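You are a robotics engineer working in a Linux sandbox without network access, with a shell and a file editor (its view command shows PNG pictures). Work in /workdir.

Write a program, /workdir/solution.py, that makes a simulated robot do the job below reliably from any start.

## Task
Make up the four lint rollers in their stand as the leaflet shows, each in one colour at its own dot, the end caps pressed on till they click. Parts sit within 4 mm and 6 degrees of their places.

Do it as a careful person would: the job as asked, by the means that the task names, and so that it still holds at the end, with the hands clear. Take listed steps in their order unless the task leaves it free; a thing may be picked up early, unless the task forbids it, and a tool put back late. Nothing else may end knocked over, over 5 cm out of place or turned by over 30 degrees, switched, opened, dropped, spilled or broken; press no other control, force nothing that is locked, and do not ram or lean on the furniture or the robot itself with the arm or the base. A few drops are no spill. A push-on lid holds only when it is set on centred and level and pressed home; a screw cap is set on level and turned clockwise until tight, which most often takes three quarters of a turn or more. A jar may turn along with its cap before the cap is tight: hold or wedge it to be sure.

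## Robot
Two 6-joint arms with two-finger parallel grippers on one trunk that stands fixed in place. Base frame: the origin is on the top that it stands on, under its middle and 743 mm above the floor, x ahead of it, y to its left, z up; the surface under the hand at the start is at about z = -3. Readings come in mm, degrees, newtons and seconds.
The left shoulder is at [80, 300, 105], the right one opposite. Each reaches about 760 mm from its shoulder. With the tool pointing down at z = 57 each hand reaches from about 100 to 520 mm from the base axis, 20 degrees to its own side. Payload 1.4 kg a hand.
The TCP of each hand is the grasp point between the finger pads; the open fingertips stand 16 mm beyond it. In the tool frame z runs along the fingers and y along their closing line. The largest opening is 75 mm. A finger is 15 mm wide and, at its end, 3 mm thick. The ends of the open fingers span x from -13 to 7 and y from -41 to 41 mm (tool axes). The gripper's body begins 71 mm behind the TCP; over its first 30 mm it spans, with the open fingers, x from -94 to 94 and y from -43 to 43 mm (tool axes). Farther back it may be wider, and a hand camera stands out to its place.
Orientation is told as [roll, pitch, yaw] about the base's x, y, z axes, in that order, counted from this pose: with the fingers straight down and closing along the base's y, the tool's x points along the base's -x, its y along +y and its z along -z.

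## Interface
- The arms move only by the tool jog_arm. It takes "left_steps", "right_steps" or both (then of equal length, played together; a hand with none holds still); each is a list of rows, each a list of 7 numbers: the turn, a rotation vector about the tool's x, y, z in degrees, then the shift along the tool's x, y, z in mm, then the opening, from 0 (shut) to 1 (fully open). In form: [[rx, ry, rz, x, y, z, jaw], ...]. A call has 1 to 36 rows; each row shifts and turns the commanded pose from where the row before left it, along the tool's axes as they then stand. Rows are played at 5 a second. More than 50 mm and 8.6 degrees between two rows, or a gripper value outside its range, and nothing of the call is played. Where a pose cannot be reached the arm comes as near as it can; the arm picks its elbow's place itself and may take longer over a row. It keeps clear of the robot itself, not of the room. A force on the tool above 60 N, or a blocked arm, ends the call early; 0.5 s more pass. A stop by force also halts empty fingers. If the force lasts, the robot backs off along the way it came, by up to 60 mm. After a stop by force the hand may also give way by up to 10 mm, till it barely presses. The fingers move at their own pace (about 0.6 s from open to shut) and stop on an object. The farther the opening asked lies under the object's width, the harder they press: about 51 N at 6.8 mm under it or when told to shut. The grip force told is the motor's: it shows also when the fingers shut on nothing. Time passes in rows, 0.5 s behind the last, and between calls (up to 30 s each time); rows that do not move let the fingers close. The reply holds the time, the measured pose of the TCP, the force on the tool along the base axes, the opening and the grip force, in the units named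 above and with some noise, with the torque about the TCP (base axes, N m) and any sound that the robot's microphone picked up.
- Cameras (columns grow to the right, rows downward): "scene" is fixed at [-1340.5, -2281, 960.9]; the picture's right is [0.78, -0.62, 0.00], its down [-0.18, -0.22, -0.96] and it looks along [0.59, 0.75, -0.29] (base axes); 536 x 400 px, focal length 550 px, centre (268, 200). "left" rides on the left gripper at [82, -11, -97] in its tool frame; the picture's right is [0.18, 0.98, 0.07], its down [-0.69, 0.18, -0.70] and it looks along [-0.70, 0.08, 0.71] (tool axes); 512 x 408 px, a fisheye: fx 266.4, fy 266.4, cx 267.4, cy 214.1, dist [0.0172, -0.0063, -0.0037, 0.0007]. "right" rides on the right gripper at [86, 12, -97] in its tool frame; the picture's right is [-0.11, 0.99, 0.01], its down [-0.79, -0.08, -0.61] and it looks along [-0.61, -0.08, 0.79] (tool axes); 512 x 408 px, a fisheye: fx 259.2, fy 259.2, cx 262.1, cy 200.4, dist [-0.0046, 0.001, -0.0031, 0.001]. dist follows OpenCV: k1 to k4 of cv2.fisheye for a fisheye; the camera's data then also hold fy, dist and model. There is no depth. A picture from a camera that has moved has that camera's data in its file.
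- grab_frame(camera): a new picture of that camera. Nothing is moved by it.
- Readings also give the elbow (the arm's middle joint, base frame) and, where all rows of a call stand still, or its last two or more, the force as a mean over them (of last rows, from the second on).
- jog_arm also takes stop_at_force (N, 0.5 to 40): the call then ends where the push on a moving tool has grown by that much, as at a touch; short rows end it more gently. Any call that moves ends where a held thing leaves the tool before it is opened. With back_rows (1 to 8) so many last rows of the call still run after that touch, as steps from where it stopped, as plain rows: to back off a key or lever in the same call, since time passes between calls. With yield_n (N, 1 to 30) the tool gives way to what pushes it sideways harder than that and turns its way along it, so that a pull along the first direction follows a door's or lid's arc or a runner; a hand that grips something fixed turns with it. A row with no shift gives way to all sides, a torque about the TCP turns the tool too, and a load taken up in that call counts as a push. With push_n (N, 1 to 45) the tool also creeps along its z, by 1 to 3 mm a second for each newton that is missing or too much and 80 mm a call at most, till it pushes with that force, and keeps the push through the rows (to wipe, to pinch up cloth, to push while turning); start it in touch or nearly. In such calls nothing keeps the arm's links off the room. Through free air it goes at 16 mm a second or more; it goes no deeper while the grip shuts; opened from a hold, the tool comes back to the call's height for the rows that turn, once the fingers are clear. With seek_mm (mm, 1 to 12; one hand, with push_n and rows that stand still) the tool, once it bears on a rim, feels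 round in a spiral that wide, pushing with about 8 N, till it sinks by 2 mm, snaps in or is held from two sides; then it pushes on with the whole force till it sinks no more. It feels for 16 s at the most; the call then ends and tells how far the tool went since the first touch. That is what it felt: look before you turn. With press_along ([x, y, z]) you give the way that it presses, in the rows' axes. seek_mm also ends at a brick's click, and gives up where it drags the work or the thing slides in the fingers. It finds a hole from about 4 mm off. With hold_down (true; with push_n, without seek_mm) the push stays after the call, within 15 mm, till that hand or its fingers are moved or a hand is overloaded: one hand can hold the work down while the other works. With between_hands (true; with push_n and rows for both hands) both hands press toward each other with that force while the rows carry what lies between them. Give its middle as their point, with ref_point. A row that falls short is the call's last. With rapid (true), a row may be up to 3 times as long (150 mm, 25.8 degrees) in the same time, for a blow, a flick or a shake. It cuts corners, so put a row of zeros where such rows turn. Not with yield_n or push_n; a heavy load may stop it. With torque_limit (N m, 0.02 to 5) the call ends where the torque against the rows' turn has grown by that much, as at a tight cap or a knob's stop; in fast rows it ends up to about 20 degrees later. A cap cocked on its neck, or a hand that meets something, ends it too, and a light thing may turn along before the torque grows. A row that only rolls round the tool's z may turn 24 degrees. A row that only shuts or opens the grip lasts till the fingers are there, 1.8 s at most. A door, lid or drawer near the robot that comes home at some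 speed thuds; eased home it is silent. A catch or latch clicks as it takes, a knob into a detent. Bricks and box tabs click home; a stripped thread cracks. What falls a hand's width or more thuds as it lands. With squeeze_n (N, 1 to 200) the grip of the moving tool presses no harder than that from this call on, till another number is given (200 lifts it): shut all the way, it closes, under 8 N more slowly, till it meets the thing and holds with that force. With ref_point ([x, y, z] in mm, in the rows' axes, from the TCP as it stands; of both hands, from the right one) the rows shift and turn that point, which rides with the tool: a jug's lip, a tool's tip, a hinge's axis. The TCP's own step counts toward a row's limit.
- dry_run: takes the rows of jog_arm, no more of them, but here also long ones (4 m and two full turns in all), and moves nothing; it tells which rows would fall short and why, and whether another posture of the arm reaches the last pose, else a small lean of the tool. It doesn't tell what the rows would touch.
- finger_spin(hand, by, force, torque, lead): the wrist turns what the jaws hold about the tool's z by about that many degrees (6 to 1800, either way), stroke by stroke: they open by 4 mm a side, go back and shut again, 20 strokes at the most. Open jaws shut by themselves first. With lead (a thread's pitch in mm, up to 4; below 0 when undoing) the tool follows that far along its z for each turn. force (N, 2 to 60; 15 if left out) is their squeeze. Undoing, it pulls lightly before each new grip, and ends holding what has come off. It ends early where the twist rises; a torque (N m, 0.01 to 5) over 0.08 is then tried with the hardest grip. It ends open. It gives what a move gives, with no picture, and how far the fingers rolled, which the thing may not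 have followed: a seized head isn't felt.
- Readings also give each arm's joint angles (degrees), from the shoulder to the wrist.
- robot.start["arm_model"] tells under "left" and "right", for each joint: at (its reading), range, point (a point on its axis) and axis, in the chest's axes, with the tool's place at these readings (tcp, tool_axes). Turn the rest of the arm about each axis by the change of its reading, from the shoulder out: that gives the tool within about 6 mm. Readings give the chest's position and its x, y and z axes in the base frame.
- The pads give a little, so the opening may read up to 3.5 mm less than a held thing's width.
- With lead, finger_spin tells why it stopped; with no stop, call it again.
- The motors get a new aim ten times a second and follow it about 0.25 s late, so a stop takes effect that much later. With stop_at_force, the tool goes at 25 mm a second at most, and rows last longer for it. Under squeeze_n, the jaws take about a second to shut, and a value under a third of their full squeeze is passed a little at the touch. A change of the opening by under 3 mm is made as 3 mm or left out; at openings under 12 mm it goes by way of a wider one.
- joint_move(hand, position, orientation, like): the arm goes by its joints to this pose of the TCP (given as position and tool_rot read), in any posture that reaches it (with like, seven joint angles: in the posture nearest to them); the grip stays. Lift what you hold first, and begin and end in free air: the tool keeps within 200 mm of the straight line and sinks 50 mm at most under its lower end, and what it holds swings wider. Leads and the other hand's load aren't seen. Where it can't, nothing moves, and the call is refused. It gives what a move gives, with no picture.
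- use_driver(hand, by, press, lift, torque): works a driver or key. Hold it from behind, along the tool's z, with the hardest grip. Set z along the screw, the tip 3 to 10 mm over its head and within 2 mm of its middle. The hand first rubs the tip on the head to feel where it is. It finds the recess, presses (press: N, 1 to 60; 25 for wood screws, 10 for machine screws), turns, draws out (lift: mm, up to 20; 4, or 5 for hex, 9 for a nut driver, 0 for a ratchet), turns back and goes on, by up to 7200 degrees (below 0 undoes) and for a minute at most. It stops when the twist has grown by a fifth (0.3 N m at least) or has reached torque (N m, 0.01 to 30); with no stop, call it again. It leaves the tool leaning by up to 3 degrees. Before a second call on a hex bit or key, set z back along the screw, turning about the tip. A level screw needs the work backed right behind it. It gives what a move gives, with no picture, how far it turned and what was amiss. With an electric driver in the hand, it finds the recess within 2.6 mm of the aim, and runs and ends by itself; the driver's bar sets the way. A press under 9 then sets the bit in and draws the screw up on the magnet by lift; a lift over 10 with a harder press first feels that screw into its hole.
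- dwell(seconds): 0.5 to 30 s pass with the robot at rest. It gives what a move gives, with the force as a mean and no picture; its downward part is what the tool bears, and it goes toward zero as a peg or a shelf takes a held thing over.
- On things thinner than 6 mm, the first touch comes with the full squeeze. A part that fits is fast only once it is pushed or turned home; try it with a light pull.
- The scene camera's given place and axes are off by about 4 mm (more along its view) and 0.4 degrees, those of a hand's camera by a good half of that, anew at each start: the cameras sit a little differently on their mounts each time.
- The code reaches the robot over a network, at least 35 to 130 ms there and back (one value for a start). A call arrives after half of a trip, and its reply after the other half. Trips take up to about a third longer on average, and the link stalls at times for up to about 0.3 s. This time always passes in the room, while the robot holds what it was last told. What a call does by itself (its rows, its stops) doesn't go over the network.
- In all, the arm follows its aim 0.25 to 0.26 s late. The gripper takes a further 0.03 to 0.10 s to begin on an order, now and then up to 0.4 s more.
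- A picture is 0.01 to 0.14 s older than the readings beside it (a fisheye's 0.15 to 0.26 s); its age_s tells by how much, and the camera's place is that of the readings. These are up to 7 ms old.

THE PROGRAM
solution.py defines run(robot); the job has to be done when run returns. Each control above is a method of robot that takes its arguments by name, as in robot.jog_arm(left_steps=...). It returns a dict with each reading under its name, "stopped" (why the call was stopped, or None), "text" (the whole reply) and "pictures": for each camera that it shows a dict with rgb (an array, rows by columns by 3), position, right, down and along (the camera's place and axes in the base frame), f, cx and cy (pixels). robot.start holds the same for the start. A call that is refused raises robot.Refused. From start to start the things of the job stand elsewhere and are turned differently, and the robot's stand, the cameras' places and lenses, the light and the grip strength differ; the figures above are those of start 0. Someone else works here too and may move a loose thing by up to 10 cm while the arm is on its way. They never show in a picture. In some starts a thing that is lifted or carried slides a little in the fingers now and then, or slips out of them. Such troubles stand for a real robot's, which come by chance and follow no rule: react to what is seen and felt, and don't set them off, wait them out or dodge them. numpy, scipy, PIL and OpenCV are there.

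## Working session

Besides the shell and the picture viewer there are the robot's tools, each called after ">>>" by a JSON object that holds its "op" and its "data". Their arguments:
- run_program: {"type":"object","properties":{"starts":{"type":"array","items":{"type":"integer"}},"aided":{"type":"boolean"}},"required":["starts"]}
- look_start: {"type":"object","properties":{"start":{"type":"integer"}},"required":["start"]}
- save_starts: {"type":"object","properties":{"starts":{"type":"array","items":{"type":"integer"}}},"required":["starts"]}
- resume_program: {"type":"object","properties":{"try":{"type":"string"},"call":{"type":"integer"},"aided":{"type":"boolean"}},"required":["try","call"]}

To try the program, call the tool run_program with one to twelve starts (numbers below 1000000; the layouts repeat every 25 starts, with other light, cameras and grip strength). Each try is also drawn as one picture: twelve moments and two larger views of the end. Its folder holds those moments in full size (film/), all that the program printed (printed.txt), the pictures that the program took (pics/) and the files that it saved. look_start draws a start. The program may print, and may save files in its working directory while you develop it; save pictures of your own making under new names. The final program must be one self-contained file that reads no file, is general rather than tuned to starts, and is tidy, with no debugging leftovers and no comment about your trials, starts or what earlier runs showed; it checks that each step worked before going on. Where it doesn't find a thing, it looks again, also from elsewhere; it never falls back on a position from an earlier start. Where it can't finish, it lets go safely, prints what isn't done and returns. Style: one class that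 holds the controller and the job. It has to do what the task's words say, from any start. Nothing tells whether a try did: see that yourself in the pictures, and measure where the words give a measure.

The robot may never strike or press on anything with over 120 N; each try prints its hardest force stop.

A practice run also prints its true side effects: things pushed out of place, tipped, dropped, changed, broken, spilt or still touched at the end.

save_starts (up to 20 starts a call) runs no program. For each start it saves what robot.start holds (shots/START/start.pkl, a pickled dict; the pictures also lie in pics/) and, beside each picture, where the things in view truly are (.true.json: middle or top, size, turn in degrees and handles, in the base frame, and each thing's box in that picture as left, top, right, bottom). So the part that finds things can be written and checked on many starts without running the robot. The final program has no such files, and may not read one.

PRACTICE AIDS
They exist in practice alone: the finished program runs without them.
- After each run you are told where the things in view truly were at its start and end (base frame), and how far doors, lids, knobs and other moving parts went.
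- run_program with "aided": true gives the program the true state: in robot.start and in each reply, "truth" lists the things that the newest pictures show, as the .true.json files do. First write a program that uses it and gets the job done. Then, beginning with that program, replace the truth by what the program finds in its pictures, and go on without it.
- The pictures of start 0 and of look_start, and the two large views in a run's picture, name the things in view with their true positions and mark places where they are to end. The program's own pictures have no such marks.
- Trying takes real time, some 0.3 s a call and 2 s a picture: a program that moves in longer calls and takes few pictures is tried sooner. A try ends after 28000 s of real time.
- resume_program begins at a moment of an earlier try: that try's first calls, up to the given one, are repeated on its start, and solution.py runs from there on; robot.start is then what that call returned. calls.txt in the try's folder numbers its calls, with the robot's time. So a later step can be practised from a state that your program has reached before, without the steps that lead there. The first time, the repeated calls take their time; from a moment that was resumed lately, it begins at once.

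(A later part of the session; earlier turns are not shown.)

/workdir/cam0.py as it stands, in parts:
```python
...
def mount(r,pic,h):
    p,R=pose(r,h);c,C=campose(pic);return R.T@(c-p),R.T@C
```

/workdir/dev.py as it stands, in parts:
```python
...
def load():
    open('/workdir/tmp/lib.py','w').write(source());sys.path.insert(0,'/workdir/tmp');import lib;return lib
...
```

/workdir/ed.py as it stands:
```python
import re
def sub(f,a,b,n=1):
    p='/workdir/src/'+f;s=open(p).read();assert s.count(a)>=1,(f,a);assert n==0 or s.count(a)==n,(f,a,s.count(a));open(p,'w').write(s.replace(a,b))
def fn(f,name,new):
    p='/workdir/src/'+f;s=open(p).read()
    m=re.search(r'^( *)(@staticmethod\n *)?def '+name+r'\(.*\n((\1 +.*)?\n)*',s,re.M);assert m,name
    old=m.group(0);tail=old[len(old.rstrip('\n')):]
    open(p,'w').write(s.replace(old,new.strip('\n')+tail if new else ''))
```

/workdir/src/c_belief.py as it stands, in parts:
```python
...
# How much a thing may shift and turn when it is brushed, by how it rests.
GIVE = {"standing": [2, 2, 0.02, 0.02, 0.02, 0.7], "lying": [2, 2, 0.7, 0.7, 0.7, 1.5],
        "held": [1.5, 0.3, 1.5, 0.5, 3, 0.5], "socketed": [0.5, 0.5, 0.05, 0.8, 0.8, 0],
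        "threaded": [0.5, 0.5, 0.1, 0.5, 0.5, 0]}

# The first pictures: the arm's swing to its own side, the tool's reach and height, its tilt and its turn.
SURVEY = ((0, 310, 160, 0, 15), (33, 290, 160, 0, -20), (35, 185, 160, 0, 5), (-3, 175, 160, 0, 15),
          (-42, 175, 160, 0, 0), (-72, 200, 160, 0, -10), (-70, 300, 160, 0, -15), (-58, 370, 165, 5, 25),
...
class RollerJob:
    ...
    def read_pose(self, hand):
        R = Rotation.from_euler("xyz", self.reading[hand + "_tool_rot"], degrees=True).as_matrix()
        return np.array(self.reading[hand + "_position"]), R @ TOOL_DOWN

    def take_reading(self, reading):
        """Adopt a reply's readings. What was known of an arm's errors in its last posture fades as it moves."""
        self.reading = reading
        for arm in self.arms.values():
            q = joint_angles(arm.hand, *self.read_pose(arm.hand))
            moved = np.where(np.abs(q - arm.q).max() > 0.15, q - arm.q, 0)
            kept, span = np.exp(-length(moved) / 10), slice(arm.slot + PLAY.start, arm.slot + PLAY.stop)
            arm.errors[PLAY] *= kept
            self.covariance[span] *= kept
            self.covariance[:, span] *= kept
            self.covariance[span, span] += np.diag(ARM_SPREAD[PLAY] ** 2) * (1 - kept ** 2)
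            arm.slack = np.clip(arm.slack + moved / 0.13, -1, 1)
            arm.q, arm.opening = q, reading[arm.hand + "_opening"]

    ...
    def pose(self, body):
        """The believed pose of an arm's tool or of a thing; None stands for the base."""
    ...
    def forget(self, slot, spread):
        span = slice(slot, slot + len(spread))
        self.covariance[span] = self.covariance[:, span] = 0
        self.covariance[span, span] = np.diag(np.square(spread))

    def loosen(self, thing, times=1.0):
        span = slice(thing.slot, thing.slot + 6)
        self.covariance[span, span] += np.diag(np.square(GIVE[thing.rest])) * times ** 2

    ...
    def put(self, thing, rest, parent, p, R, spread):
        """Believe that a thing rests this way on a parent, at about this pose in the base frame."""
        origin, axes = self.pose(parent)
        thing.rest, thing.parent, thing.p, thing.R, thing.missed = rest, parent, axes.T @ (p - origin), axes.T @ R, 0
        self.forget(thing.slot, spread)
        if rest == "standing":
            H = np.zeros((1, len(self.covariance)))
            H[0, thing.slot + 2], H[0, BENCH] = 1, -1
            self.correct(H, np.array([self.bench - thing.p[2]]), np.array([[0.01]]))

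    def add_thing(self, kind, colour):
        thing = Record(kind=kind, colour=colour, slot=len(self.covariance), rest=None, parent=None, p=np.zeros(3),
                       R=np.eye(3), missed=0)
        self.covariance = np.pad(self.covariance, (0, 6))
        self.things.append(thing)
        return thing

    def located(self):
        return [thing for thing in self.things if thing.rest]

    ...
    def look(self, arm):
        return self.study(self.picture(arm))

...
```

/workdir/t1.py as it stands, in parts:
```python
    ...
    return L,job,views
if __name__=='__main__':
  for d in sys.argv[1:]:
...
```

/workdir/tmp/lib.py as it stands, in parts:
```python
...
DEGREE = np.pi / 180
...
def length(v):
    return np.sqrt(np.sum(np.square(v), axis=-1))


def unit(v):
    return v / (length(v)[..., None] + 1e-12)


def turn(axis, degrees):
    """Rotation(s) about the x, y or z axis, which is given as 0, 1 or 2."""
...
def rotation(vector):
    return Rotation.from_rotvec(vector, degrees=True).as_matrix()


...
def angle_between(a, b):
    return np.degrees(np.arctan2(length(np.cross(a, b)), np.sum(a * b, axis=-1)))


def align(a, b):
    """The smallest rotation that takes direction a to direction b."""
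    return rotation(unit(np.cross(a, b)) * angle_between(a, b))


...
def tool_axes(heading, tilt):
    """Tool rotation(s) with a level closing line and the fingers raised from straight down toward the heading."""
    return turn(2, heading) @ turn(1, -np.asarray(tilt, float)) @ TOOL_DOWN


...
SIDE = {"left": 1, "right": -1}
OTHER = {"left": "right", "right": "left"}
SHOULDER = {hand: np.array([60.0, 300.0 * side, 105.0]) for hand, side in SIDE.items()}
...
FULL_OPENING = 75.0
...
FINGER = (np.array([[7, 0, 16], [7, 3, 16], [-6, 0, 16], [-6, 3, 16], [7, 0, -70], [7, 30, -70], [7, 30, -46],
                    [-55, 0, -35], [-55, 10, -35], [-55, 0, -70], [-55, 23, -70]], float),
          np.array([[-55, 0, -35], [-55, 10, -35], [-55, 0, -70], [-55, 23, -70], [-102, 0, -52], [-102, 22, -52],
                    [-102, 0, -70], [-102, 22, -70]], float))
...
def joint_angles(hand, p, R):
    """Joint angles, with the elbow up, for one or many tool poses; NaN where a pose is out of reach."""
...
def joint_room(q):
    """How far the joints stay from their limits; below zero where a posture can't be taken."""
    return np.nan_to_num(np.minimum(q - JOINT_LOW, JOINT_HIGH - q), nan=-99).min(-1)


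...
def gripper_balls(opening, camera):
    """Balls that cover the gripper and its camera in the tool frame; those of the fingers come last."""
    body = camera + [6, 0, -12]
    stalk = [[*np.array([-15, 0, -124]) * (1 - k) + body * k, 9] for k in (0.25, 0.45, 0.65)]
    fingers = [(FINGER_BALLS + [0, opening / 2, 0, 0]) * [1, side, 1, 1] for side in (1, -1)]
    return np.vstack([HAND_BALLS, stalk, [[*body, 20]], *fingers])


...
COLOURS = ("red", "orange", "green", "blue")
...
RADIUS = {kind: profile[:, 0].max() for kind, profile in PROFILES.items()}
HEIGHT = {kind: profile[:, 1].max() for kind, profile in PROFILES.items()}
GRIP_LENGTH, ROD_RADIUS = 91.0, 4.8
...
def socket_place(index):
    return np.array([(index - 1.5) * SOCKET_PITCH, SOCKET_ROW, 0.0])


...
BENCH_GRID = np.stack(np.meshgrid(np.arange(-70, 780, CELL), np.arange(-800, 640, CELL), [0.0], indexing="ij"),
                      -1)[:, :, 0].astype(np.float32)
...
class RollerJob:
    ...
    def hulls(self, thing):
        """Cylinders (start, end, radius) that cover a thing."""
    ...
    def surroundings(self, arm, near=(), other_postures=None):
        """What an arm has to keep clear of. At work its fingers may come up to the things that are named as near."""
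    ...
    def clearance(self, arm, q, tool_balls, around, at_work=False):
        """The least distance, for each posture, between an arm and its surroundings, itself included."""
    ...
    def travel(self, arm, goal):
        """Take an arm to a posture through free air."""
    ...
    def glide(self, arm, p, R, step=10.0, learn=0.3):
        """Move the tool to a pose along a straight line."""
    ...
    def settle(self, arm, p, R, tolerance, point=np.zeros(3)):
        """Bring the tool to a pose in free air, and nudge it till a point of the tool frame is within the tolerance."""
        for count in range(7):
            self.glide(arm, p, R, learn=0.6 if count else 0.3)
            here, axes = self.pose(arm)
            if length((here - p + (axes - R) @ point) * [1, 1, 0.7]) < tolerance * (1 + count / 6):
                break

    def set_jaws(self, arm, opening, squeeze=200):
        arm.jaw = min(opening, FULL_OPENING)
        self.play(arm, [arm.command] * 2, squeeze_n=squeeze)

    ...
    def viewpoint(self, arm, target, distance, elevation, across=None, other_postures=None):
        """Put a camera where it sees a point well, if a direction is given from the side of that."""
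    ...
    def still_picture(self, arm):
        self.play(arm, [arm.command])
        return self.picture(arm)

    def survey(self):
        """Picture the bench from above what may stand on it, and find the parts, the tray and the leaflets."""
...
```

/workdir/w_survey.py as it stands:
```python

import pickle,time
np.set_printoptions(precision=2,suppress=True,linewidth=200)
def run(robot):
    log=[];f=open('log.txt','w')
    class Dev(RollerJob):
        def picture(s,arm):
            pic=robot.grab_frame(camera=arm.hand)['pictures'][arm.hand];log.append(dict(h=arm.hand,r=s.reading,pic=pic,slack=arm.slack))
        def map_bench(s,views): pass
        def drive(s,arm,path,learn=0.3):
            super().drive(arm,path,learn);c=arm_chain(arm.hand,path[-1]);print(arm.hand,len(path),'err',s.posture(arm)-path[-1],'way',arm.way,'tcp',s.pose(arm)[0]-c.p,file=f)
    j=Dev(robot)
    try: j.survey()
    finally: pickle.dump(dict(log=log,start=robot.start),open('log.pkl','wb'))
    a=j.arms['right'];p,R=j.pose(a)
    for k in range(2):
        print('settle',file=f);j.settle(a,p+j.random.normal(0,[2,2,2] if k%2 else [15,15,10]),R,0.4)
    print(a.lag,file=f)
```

```bash
cd /workdir && export OMP_NUM_THREADS=1 && rm -rf runs/013_* && sed -i "s/'way',arm.way,//" w_survey.py && cat > src/e_plan.py <<'EOF'

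    # ------------------------------------------------------------------------------------------ planning

    def part(self, kind, colour):
        return next(thing for thing in self.things if (thing.kind, thing.colour) == (kind, colour))

    def seat(self, kind, colour):
        """Where this kind of part belongs on the roller of a colour, and how far above that it starts to engage."""
        if kind == "handle":
            place = socket_place(self.stand.order.index(colour)) + Z * SEAT_HEIGHT[kind]
            parent, rest = self.stand, "socketed"
        else:
            place, parent, rest = Z * SEAT_HEIGHT[kind], self.part("handle", colour), "threaded"
        return Record(name=(kind, colour), parent=parent, rest=rest, place=place, entry=ENTRY[kind] * self.scale)

    def seat_pose(self, seat):
        if seat.parent is None:
            return seat.place + Z * self.bench, np.eye(3)
        p, R = self.pose(seat.parent)
        return p + R @ seat.place * self.scale, R

    def occupant(self, kind, colour):
        return next((thing for thing in self.located() if thing.seat == (kind, colour)), None)

    def spare_seats(self, thing):
        """Where a part can wait for another grip: a handle in a free socket, any other on a bare spot of the bench."""
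        if thing.kind == "handle":
            return [self.seat("handle", colour) for colour in COLOURS if not self.occupant("handle", colour)]
        spots = BENCH_GRID[::10, ::10][cv2.blur(self.bare, (35, 35))[::10, ::10] > 0.6].astype(float)
        spots = spots[(np.abs(spots[:, 0] - 300) < 220) & (np.abs(spots[:, 1]) < 300)]
        room = np.min([distance(spots + Z * (self.bench + 5), *shape)
                       for distance, shape, _ in self.surroundings(self.arms["left"]).shapes], 0)
        merit = np.minimum(room, 100) - length(spots - [300, 0, 0]) / 8
        chosen = []
        for i in np.argsort(-merit):
            if room[i] > RADIUS[thing.kind] + 18 and all(length(spots[i] - spot) > 55 for spot in chosen):
                chosen.append(spots[i])
        return [Record(name=None, parent=None, rest="standing", place=spot, entry=0) for spot in chosen[:12]]

    def grips(self, kind):
        """Ways to hold a kind of part: tool poses in its frame, with its width there and how awkward each is."""
        ways = []
        if kind in ("ring", "cap"):
            for lean in range(10, 50, 5):
                tip = np.array([-4 * np.cos(2 * lean * DEGREE), 0, HEIGHT[kind] / 5])
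                ways.append((tip - tool_axes(0, lean) @ FINGER[0][0], lean, RADIUS[kind], abs(lean - 28) / 50))
        elif kind == "handle":
            for height, radius, cost in ((66, RADIUS[kind], 0), (112, ROD_RADIUS, 0.7), (185, ROD_RADIUS, 1.2)):
                ways += [(Z * height * self.scale - 6 * tool_axes(0, lean)[:, 2], lean, radius, cost)
                         for lean in range(20, 105, 5)]
        else:
            ways = [(Z * height * self.scale, lean, RADIUS[kind], abs(height - 55) / 70 + abs(lean - 45) / 80)
                    for height in (45, 60, 75, 90) for lean in (20, 32, 42, 50, 58, 65, 72)]
        points, leans, radii, costs = map(np.array, zip(*ways))
        return Record(p=points, R=tool_axes(0 * leans, leans), width=2 * radii * self.scale, cost=costs)

    def rate(self, arm, p, R, opening, near):
        """Merit and postures of candidate motions, each a row of points with one rotation; -inf if impossible."""
        q = joint_angles(arm.hand, p, R[..., None, :, :])
        room = joint_room(q).min(-1)
        merit, able = np.full(room.shape, -np.inf), room > 0
        if able.any():
            balls, around = gripper_balls(min(opening, FULL_OPENING), arm.mount[0]), self.surroundings(arm, near, [])
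            gap = self.clearance(arm, q[able].reshape(-1, 6), balls, around, True).reshape(able.sum(), -1).min(1)
            twist = np.abs(q[able][:, 0, 4:]) @ [1 / 200, 1 / 400]
            ease = 1.5 * np.sqrt(np.clip(gap / 16, 0, 1)) + 0.8 * np.sqrt(np.minimum(room[able] / 10, 1)) - twist
            merit[able] = np.where(gap > 1.5, ease, -np.inf)
        return merit, q

    def pickings(self, arm, thing, grips):
        """For each grip, the best way for an arm to take a part where it now rests."""
        p, R = self.pose(thing)
        if thing.rest == "lying":
            ends = [(p, R[:, 2]), (p + R[:, 2] * HEIGHT[thing.kind] * self.scale, -R[:, 2])]
            feet, axes = map(np.array, zip(*ends[:1 if thing.kind == "handle" else 2]))
            across = unit(np.cross(Z, axes))
            frames = np.stack([np.cross(across, axes), across, axes], -1)
        else:
            feet, frames = p, R @ turn(2, np.arange(0, 360, 10))
        points, tools = feet + np.einsum("fij,gj->gfi", frames, grips.p), frames @ grips.R[:, None]
        back = tools[..., 2] * BACK_OFF[thing.kind]
        motions = np.stack([points, points - back / 2, points - back, points + Z * LIFT / 2, points + Z * LIFT], 2)
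        merit, q = self.rate(arm, motions, tools, grips.width.max() + GRASP_ROOM, [thing.slot])
        return [Record(merit=merit[g, f] - grips.cost[g], postures=q[g, f], width=grips.width[g],
                       p=(points[g, f] - p) @ R, R=R.T @ tools[g, f]) for g, f in enumerate(merit.argmax(1))]

    def placings(self, arm, thing, grips, seat):
        """For each grip, the best way for an arm to bring a part to a seat; it may have to slide the last bit."""
        p, R = self.seat_pose(seat)
        slides = np.repeat(SLIDES[thing.kind] if seat.entry else [0], 36)
        frames = R @ turn(2, 10 * np.arange(len(slides)))
        points, tools = p + np.einsum("fij,gj->gfi", frames, grips.p), frames @ grips.R[:, None]
        lowest, back = points + slides[:, None] * Z, tools[..., 2] * BACK_OFF[thing.kind]
        way_down = np.linspace(lowest, points + Z * (seat.entry + ARRIVAL[thing.kind]), 4, axis=2)
        motions = np.concatenate([way_down, np.stack([lowest - back / 2, lowest - back], 2)], 2)
        near = [other.slot for other in self.things if other is thing or (
            seat.rest == "threaded" and (other is seat.parent or other.parent is seat.parent))]
        merit, q = self.rate(arm, motions, tools, grips.width.max() + RELEASE_ROOM, near)
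        merit -= slides / 25
        return [Record(merit=merit[g, f], postures=q[g, f], R=tools[g, f], slide=slides[f])
                for g, f in enumerate(merit.argmax(1))]

    def best_move(self, things, seat):
        """The best way to bring one of some like parts to a seat with one grip; None if there is none."""
        grips, moves = self.grips(things[0].kind), []
        for arm in self.arms.values():
            pickings = [self.pickings(arm, thing, grips) for thing in things]
            able = np.flatnonzero(np.max([[picking.merit for picking in row] for row in pickings], 0) > -np.inf)
            if len(able):
                placings = self.placings(arm, things[0], Record(p=grips.p[able], R=grips.R[able], width=grips.width),
                                         seat)
                moves += [Record(merit=row[g].merit + placing.merit, arm=arm, thing=thing, seat=seat, picking=row[g],
                                 placing=placing) for thing, row in zip(things, pickings)
                          for g, placing in zip(able, placings)]
        return max((move for move in moves if move.merit > -np.inf), key=lambda move: move.merit, default=None)

    def best_relay(self, thing, goal):
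        """The best move to a spare seat from which a part can reach its goal; None if there is none."""
        relays, before = [], dict(vars(thing))
        for seat in self.spare_seats(thing):
            move = self.best_move([thing], seat)
            if move:
                thing.parent, thing.rest, (thing.p, thing.R) = None, seat.rest, self.seat_pose(seat)
                onward = self.best_move([thing], goal)
                vars(thing).update(before)
                if onward:
                    move.merit = min(move.merit, onward.merit) - 1
                    relays.append(move)
        return max(relays, key=lambda move: move.merit, default=None)

    def next_move(self, kind, colours):
        """What to move next so that the rollers of these colours get their part of this kind."""
        direct, awkward = [], []
        for colour in colours:
            things = [thing for thing in self.located() if thing.kind == kind
                      and (thing.colour == colour or (thing.colour == "grey" and not thing.seat))]
            move = self.best_move(things, self.seat(kind, colour))
            direct += [move] if move else []
            awkward += [] if move and move.merit > EASY else [(thing, colour, move) for thing in things]
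        easy = [move for move in direct if move.merit > EASY]
        if kind != "handle" and easy:
            return min(easy, key=lambda move: move.merit)
        for thing, colour, move in awkward:
            relay = self.best_relay(thing, self.seat(kind, colour))
            if relay and (not move or relay.merit > move.merit):
                return relay
            if move and thing.seat:
                return move
        if direct:
            return max(direct, key=lambda move: (bool(move.thing.seat),
                                                 length(self.seat_pose(move.seat)[0] - SHOULDER[move.arm.hand])))
        return self.clearing_move(awkward[0][0])

    def clearing_move(self, thing):
        """A move that takes away a part that stands in the way of this one."""
        p = self.pose(thing)[0]
        others = [other for other in self.located() if other.rest == "standing" and other.kind in ORDER
                  and other is not thing and length(other.p - p) < 170]
        for other in sorted(others, key=lambda other: length(other.p - p) - HEIGHT[other.kind]):
            for seat in self.spare_seats(other):
                move = length(seat.place - p) > 170 and self.best_move([other], seat)
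                if move:
                    return move
        raise RuntimeError(f"neither arm can bring the {thing.colour} {thing.kind} to its place")
EOF
cat > src/f_job.py <<'EOF'

    # ------------------------------------------------------------------------------------------ handling a part

    def watch(self, thing):
        """Look with both cameras. True if one sees the thing, False if it is missing, None if neither can tell."""
        seen = [self.look(arm).seen.get(thing.slot) for arm in sorted(self.arms.values(), key=lambda arm: not arm.held)]
        return True if True in seen else False if False in seen else None

    def stand_by(self, move):
        """Take the other arm out of a move's way, to where it sees the seat from the side."""
        other = self.arms[OTHER[move.arm.hand]]
        postures = np.vstack([move.picking.postures, move.placing.postures])
        mouth = self.seat_pose(move.seat)[0] + Z * move.seat.entry
        heading = np.cross(move.placing.R[:, 1], Z)
        if not self.viewpoint(other, mouth, 210, 25, heading, np.vstack([postures, move.arm.q])):
            self.withdraw(move.arm)
            if not self.viewpoint(other, mouth, 210, 25, heading, postures):
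                self.withdraw(other)

    def withdraw(self, arm):
        """Raise an arm clear of the work, on its own side."""
        swing = 15 * SIDE[arm.hand]
        self.travel(arm, joint_angles(arm.hand, SHOULDER[arm.hand] + turn(2, swing) @ [270, 0, 215],
                                      tool_axes(swing, 42)))

    def pick_up(self, arm, thing, picking):
        """Take a part from where it rests, looking at it on the way in, and lift it."""
        def grasp(back):
            p, R = self.pose(thing)
            return p + R @ (picking.p - back * picking.R[:, 2]), R @ picking.R

        planned, hover = grasp(0)[0], grasp(BACK_OFF[thing.kind])
        arm.jaw = min(picking.width + GRASP_ROOM, FULL_OPENING)
        self.travel(arm, joint_angles(arm.hand, *hover))
        for back, tolerance in ((14, 2.5), (0, 1.1)):
            seen = self.study(self.still_picture(arm)).seen[thing.slot]
            if seen is False or (back and not seen) or length(grasp(0)[0] - planned) > 10:
                thing.missed += not seen
                self.glide(arm, *hover)
                raise RuntimeError(f"the {thing.colour} {thing.kind} is not where it was")
            self.settle(arm, *grasp(back), tolerance)
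        self.set_jaws(arm, 0, SQUEEZE[thing.kind])
        if abs(arm.opening + 1 - picking.width) > 5:
            self.set_jaws(arm, picking.width + GRASP_ROOM)
            self.loosen(thing, 3)
            self.glide(arm, *hover)
            raise RuntimeError(f"the fingers did not close on the {thing.colour} {thing.kind}")
        self.put(thing, "held", arm, *self.pose(thing), [1.5, 0.4, 1.5, 1, 2, 1])
        thing.p[1] -= (thing.p - thing.R[:, 2] * (thing.p @ thing.R[:, 2]))[1]
        arm.held, arm.width = thing, picking.width
        if thing.R[0, 2] > 0:
            thing.p, thing.R = thing.p + thing.R[:, 2] * HEIGHT[thing.kind] * self.scale, thing.R @ turn(0, 180)
        p, R = self.pose(arm)
        self.glide(arm, p + Z * LIFT, R)
        self.study(self.still_picture(arm))

    def carrying_pose(self, arm, seat, placing, height, offset=0):
        """The tool pose that puts the held part upright on a seat's axis, this far above the seat."""
        p, R = self.seat_pose(seat)
        axes = align(placing.R @ arm.held.R[:, 2], R[:, 2]) @ placing.R
        return p + R[:, 2] * height + offset - axes @ arm.held.p, axes

    def offset_from(self, seat, thing):
        """How far a part's foot is above a seat, and its way off the seat's axis."""
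        p, R = self.seat_pose(seat)
        offset = self.pose(thing)[0] - p
        return offset @ R[:, 2], offset - R[:, 2] * (offset @ R[:, 2])

    def engage(self, arm, seat, placing):
        """Line the held part up over the mouth of its seat and start it; where it catches, lift it and try again."""
        thing, bias = arm.held, np.zeros(3)
        play, depth = LINE_UP[thing.kind], min(seat.entry, 11)
        for attempt in range(14):
            self.glide(arm, *self.carrying_pose(arm, seat, placing, seat.entry + 9))
            self.play(arm, [arm.command])
            if self.watch(thing) is False:
                self.loosen(thing, 5)
                continue
            probe = turn(2, 137.5 * attempt) @ X * 0.5 * play * np.sqrt(max(attempt - 1, 0))
            for hop in range(7):
                self.glide(arm, *self.carrying_pose(arm, seat, placing, seat.entry + 11, 4 * placing.R[:, 1]), learn=0)
                self.glide(arm, *self.carrying_pose(arm, seat, placing, seat.entry + 3, probe + bias), learn=0.15)
                miss = self.offset_from(seat, thing)[1] - probe
                if length(miss) < play * (1 + hop / 6):
                    break
                bias = np.clip(bias - 0.5 * miss, -3, 3)
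            p, R = self.pose(arm)
            way = self.offset_from(seat, thing)[0] - seat.entry + depth
            self.glide(arm, p - way * self.seat_pose(seat)[1][:, 2], R, step=4, learn=0)
            self.shake(seat)
            if self.offset_from(seat, thing)[0] < seat.entry - 0.4 * depth:
                self.watch(thing)
                height, aside = self.offset_from(seat, thing)
                if height < seat.entry - 0.4 * depth and length(aside) < 3.5:
                    return
        self.glide(arm, *self.carrying_pose(arm, seat, placing, seat.entry + ARRIVAL[thing.kind]))
        raise RuntimeError(f"the {thing.colour} {thing.kind} does not go on")

    def shake(self, seat):
        """What carries a seat may have shifted when it was touched."""
        self.loosen(self.stand, 0.15)
        for thing in self.located() if seat.rest == "threaded" else []:
            if thing is seat.parent or thing.parent is seat.parent:
                self.loosen(thing, 0.5)

    def set_down(self, arm, seat):
        """Bring the held part to a seat, lower it, let go and see that it sits there."""
        thing = arm.held
        grip = Record(p=-thing.p[None] @ thing.R, R=thing.R.T[None], width=np.array([arm.width]))
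        placing = self.placings(arm, thing, grip, seat)[0]
        if placing.merit == -np.inf:
            raise RuntimeError(f"the {thing.colour} {thing.kind} can't be brought to its seat as it is held")
        arrival = self.carrying_pose(arm, seat, placing, seat.entry + ARRIVAL[thing.kind])
        self.travel(arm, joint_angles(arm.hand, *arrival))
        self.study(self.still_picture(arm))
        if seat.entry:
            self.engage(arm, seat, placing)
        height = self.offset_from(seat, thing)[0]
        for goal in np.linspace(height, placing.slide - 1, 2 + int(abs(height - placing.slide) / 30))[1:]:
            self.glide(arm, *self.carrying_pose(arm, seat, placing, goal), step=8, learn=0)
        if thing.kind == "cap" and seat.entry:
            self.press_on(arm, seat)
        self.set_jaws(arm, arm.width + RELEASE_ROOM)
        arm.held = None
        self.put(thing, seat.rest, seat.parent, *self.seat_pose(seat), LANDING[seat.rest])
        thing.seat = seat.name
        self.shake(seat)
        p, R = self.pose(arm)
        self.glide(arm, p - R[:, 2] * BACK_OFF[thing.kind], R)
        self.play(arm, [arm.command])
        if not self.watch(thing) or abs(self.offset_from(seat, thing)[0]) > 3:
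            raise RuntimeError(f"the {thing.colour} {thing.kind} does not sit in its seat")

    def press_on(self, arm, seat):
        pass

    # ------------------------------------------------------------------------------------------ the whole job

    def lacking(self, kind):
        """The colours of the rollers that don't have their part of this kind yet."""
        return [colour for colour in COLOURS
                if not self.occupant(kind, colour) or self.occupant(kind, colour).colour not in (colour, "grey")]

    def carry_out(self, move):
        self.stand_by(move)
        self.pick_up(move.arm, move.thing, move.picking)
        self.set_down(move.arm, move.seat)
EOF
python - <<'EOF'
from ed import *
C='c_belief.py'
sub(C,'''
# The first pictures''','''LANDING = {"standing": [1.5, 1.5, 9, 0.02, 0.02, 0], "socketed": [0.8, 0.8, 2, 1.2, 1.2, 0],
           "threaded": [0.6, 0.6, 2, 0.5, 0.5, 0]}

# For each kind of part, in the leaflet's order: the height of its seat, how far above that it starts to engage, how
# much higher it arrives, how well it has to be lined up, how far it may slide down by itself, how far the fingers
# back off from it and how hard they hold it.
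ORDER = ("handle", "ring", "core", "refill", "cap")
SEAT_HEIGHT = dict(zip(ORDER, (9.7, 91, 100.5, 100.5, 201.5)))
ENTRY = dict(zip(ORDER, (31.5, 120, 110.5, 99.7, 9.5)))
ARRIVAL = dict(zip(ORDER, (22, 22, 18, 28, 18)))
LINE_UP = dict(zip(ORDER, (1.0, 0.9, 0.9, 0.5, 0.7)))
SLIDES = dict(zip(ORDER, ([0, 10], [0, 10, 20, 30, 40], [0, 20], [0, 20], [0])))
BACK_OFF = dict(zip(ORDER, (50, 50, 65, 65, 35)))
SQUEEZE = dict(zip(ORDER, (35, 30, 25, 18, 30)))
GRASP_ROOM, RELEASE_ROOM, LIFT, EASY = 22, 16, 46, 2.2

# The first pictures''')
sub(C,"        self.forget(thing.slot, spread)\n        if rest ==","        thing.seat = None\n        self.forget(thing.slot, spread)\n        if rest ==")
sub(C,"R=np.eye(3), missed=0)","R=np.eye(3), seat=None, missed=0)")
EOF
cat > fake.py <<'EOF'
"""Kinematics-only stand-in for the robot, with perfect perception, to test planning."""
from dev import *
import json,os,traceback
S=load()
class Robot:
    class Refused(Exception): pass
    def __init__(s,start):
        s.start=start;s.r=dict(start);s.calls=s.rows=s.pics=0;s.width={'left':0,'right':0}
        s.P={h:(np.array(start[h+'_position']),S.Rotation.from_euler('xyz',start[h+'_tool_rot'],degrees=True).as_matrix()@S.TOOL_DOWN) for h in S.SIDE}
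    def reply(s):
        s.calls+=1
        for h,(p,R) in s.P.items():
            s.r[h+'_position']=list(p);s.r[h+'_tool_rot']=list(S.Rotation.from_matrix(R@S.TOOL_DOWN).as_euler('xyz',degrees=True));s.r[h+'_mean force']=[0,0,0]
        return dict(s.r,stopped=None,text='click')
    def joint_move(s,hand,position,orientation):
        s.P[hand]=(np.array(position),S.Rotation.from_euler('xyz',orientation,degrees=True).as_matrix()@S.TOOL_DOWN);return s.reply()
    def jog_arm(s,**k):
        json.dumps(k)
        for h in S.SIDE:
            for r in k.get(h+'_steps',[]):
                assert np.isfinite(r).all() and 0<=r[6]<=1
                p,R=s.P[h];s.P[h]=(p+R@r[3:6],R@S.rotation(r[:3]));s.r[h+'_opening']=max(75*r[6],s.width[h]);s.rows+=1
        return s.reply()
    def grab_frame(s,camera): return {'pictures':{camera:s.start['pictures'][camera]}}
def layout(n):
    T={}
    for f in glob.glob(f'/workdir/shots/{n}/pics/*.true.json'):
        d=json.load(open(f))
        for t in (d if isinstance(d,list) else d['things']): T[(t['name'],tuple(t['centre']))]=t
    return list(T.values())
class Job(S.RollerJob):
    def picture(s,arm): s.robot.pics+=1;return S.Record(arm=arm)
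    def study(s,v): v.seen={t.slot:True for t in s.things};return v
    def pick_up(s,arm,thing,picking): s.robot.width[arm.hand]=picking.width;super().pick_up(arm,thing,picking)
    def press_on(s,*a): pass
    def map_bench(s,views):
        rng=np.random.default_rng(s.seed);T=layout(s.n);jit=s.seed>=25
        s.scale=rng.uniform(0.95,1.05);s.bare=np.ones(S.BENCH_GRID.shape[:2],np.float32)
        for t in T:
            n=t['name'].split();kind=n[-1];c=np.array(t['centre']);yaw=[v for k,v in t.items() if 'turn' in k or 'yaw' in k][0]
            x=[x for x in s.things if x.kind==kind and not x.rest and (n[0] not in S.COLOURS or x.colour==n[0])]
            if not x: continue
            x=x[0];foot=c*[1,1,0]+S.Z*s.bench
            if kind=='stand': x.order=[S.COLOURS[i] for i in rng.permutation(4)];s.put(x,'standing',None,foot,S.turn(2,yaw+180*rng.integers(2)),[1]*6)
            elif kind=='handle':
                ax=S.turn(2,yaw+90)@S.X;s.put(x,'lying',None,foot+S.Z*25*s.scale-ax*105*s.scale,S.align(S.Z,ax),[1]*6)
                s.trays.append((foot+S.Z*(25*s.scale-24),S.align(S.X,ax),np.array([130,45,18])))
            else: s.put(x,'standing',None,foot,np.eye(3),[1]*6)
        edge=max([455]+[max(h[0][0],h[1][0])+h[2]+22 for x in s.located() if -390<x.p[1]<40 for h in s.hulls(x)])
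        s.boxes=[(np.array([edge,-170,s.bench])+S.turn(1,31)@[60,0,175],S.turn(1,31),np.array([60,220,175])),(np.array([830,0,0]),np.eye(3),np.array([100,900,600]))]
        for x in s.things:
            while not x.rest:
                p=np.array([rng.uniform(80,560),rng.uniform(-270,380),s.bench])
                if min(d(p[None]+5*S.Z,*sh)[0] for h in S.SIDE for d,sh,_ in s.surroundings(s.arms[h]).shapes)>42: s.put(x,'standing',None,p,np.eye(3),[1]*6)
def trial(seed,verbose=False):
    n=seed%25;rb=Robot(pickle.load(open(f'/workdir/shots/{n}/start.pkl','rb')));j=Job(rb);j.n,j.seed=n,seed;t=time.time();out=[]
    try:
        j.survey()
        for kind in S.ORDER:
            out.append('|')
            while j.lacking(kind) and len(out)<45:
                m=j.next_move(kind,j.lacking(kind));relay=m.seat.name is None or m.thing.colour not in (m.seat.name[1],'grey')
                out.append('%s%s%.1f'%('*'*relay,m.arm.hand[0],m.merit))
                if verbose: print(kind,out[-1],'lean %.0f h %.0f slide %d'%(S.angle_between(m.picking.R[:,2],-S.Z),m.picking.p[2],m.placing.slide),'%.1f'%m.picking.merit,m.picking.postures[0].round(),m.placing.postures[0].round())
                j.carry_out(m)
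    except RuntimeError as e: out.append('FAIL '+str(e)+' @'+','.join(f.name for f in traceback.extract_tb(e.__traceback__)[1:]))
    print(seed,'%.0fs'%(time.time()-t),rb.calls,rb.rows,' '.join(out),flush=True);return j
if __name__=='__main__':
    for a in sys.argv[1:]: trial(int(a),len(sys.argv)==2)
EOF
python fake.py 1 2>&1 | tail -32
```

```text
handle r3.6 lean 75 h 114 slide 0 1.4 [-2. 21. 17. 67. -0.  0.] [ 64.  -8.  56. -32. -14.  -4.]
handle r3.6 lean 75 h 114 slide 0 1.4 [-11.  22.  16.  67.   2.  -9.] [ 62. -31.  69. -24.  -7.  -2.]
handle r3.1 lean 75 h 114 slide 0 1.3 [-21.  24.  12.  68.   5. -18.] [ 35. -50.  74.  -3. -42. -14.]
handle r3.1 lean 65 h 69 slide 10 1.6 [-30.  28.  12.  73.  12. -26.] [ 85. -55.  70.  33.  56.  43.]
ring r2.6 lean 45 h 18 slide 10 1.6 [ 45.  20.  26.   5. -24. -26.] [ 61. -48.  50.  47.  22.  24.]
ring r2.7 lean 30 h 19 slide 40 2.2 [ 24. -12.  53.  19.   7.  12.] [ 58. -19.  25.  54.  -0.  -1.]
ring l2.7 lean 30 h 19 slide 40 2.2 [-54.  37.  -7.  31.   8.  14.] [-63.  -7.  16.  51.   4.   7.]
ring l2.9 lean 45 h 18 slide 10 1.7 [-42.  18.  28.   2.  19.  21.] [-59. -37.  48.  34.  -5.  -5.]
core r4.1 lean 42 h 75 slide 0 1.9 [ 60.  44. -27.  33. -13. -15.] [ 58. -28.  30.  46.  -1.  -1.]
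core l4.1 lean 42 h 75 slide 0 1.8 [-6. 23.  5. 25. 22. 26.] [-62. -16.  22.  42.   6.   7.]
core r4.0 lean 42 h 75 slide 0 1.7 [ 87. -31.  56.  26.  18.  21.] [70.  3.  6. 39.  1.  1.]
core r3.9 lean 50 h 75 slide 0 1.6 [ 71.  51. -39.  55. -46. -59.] [ 45. -50.  41.  49.  -3.  -2.]
refill l4.2 lean 42 h 75 slide 0 2.0 [-32. -13.  46.  15.  -1.  -1.] [-62. -16.  22.  42.   6.   7.]
refill l4.1 lean 42 h 75 slide 0 2.0 [-2. 10. 24. 15. -1. -1.] [-66.   0.   9.  40.  10.  11.]
refill r4.3 lean 50 h 60 slide 0 2.0 [ 73.  52. -33.  24.  18.  15.] [ 54. -51.  45.  47.  12.  10.]
1 16s 488 2219 | r3.6 r3.6 r3.1 r3.1 | r2.6 r2.7 l2.7 l2.9 | r4.1 l4.1 r4.0 r3.9 | l4.2 l4.1 r4.3 FAIL the right arm finds no free way @carry_out,pick_up,pick_up,travel,route
```

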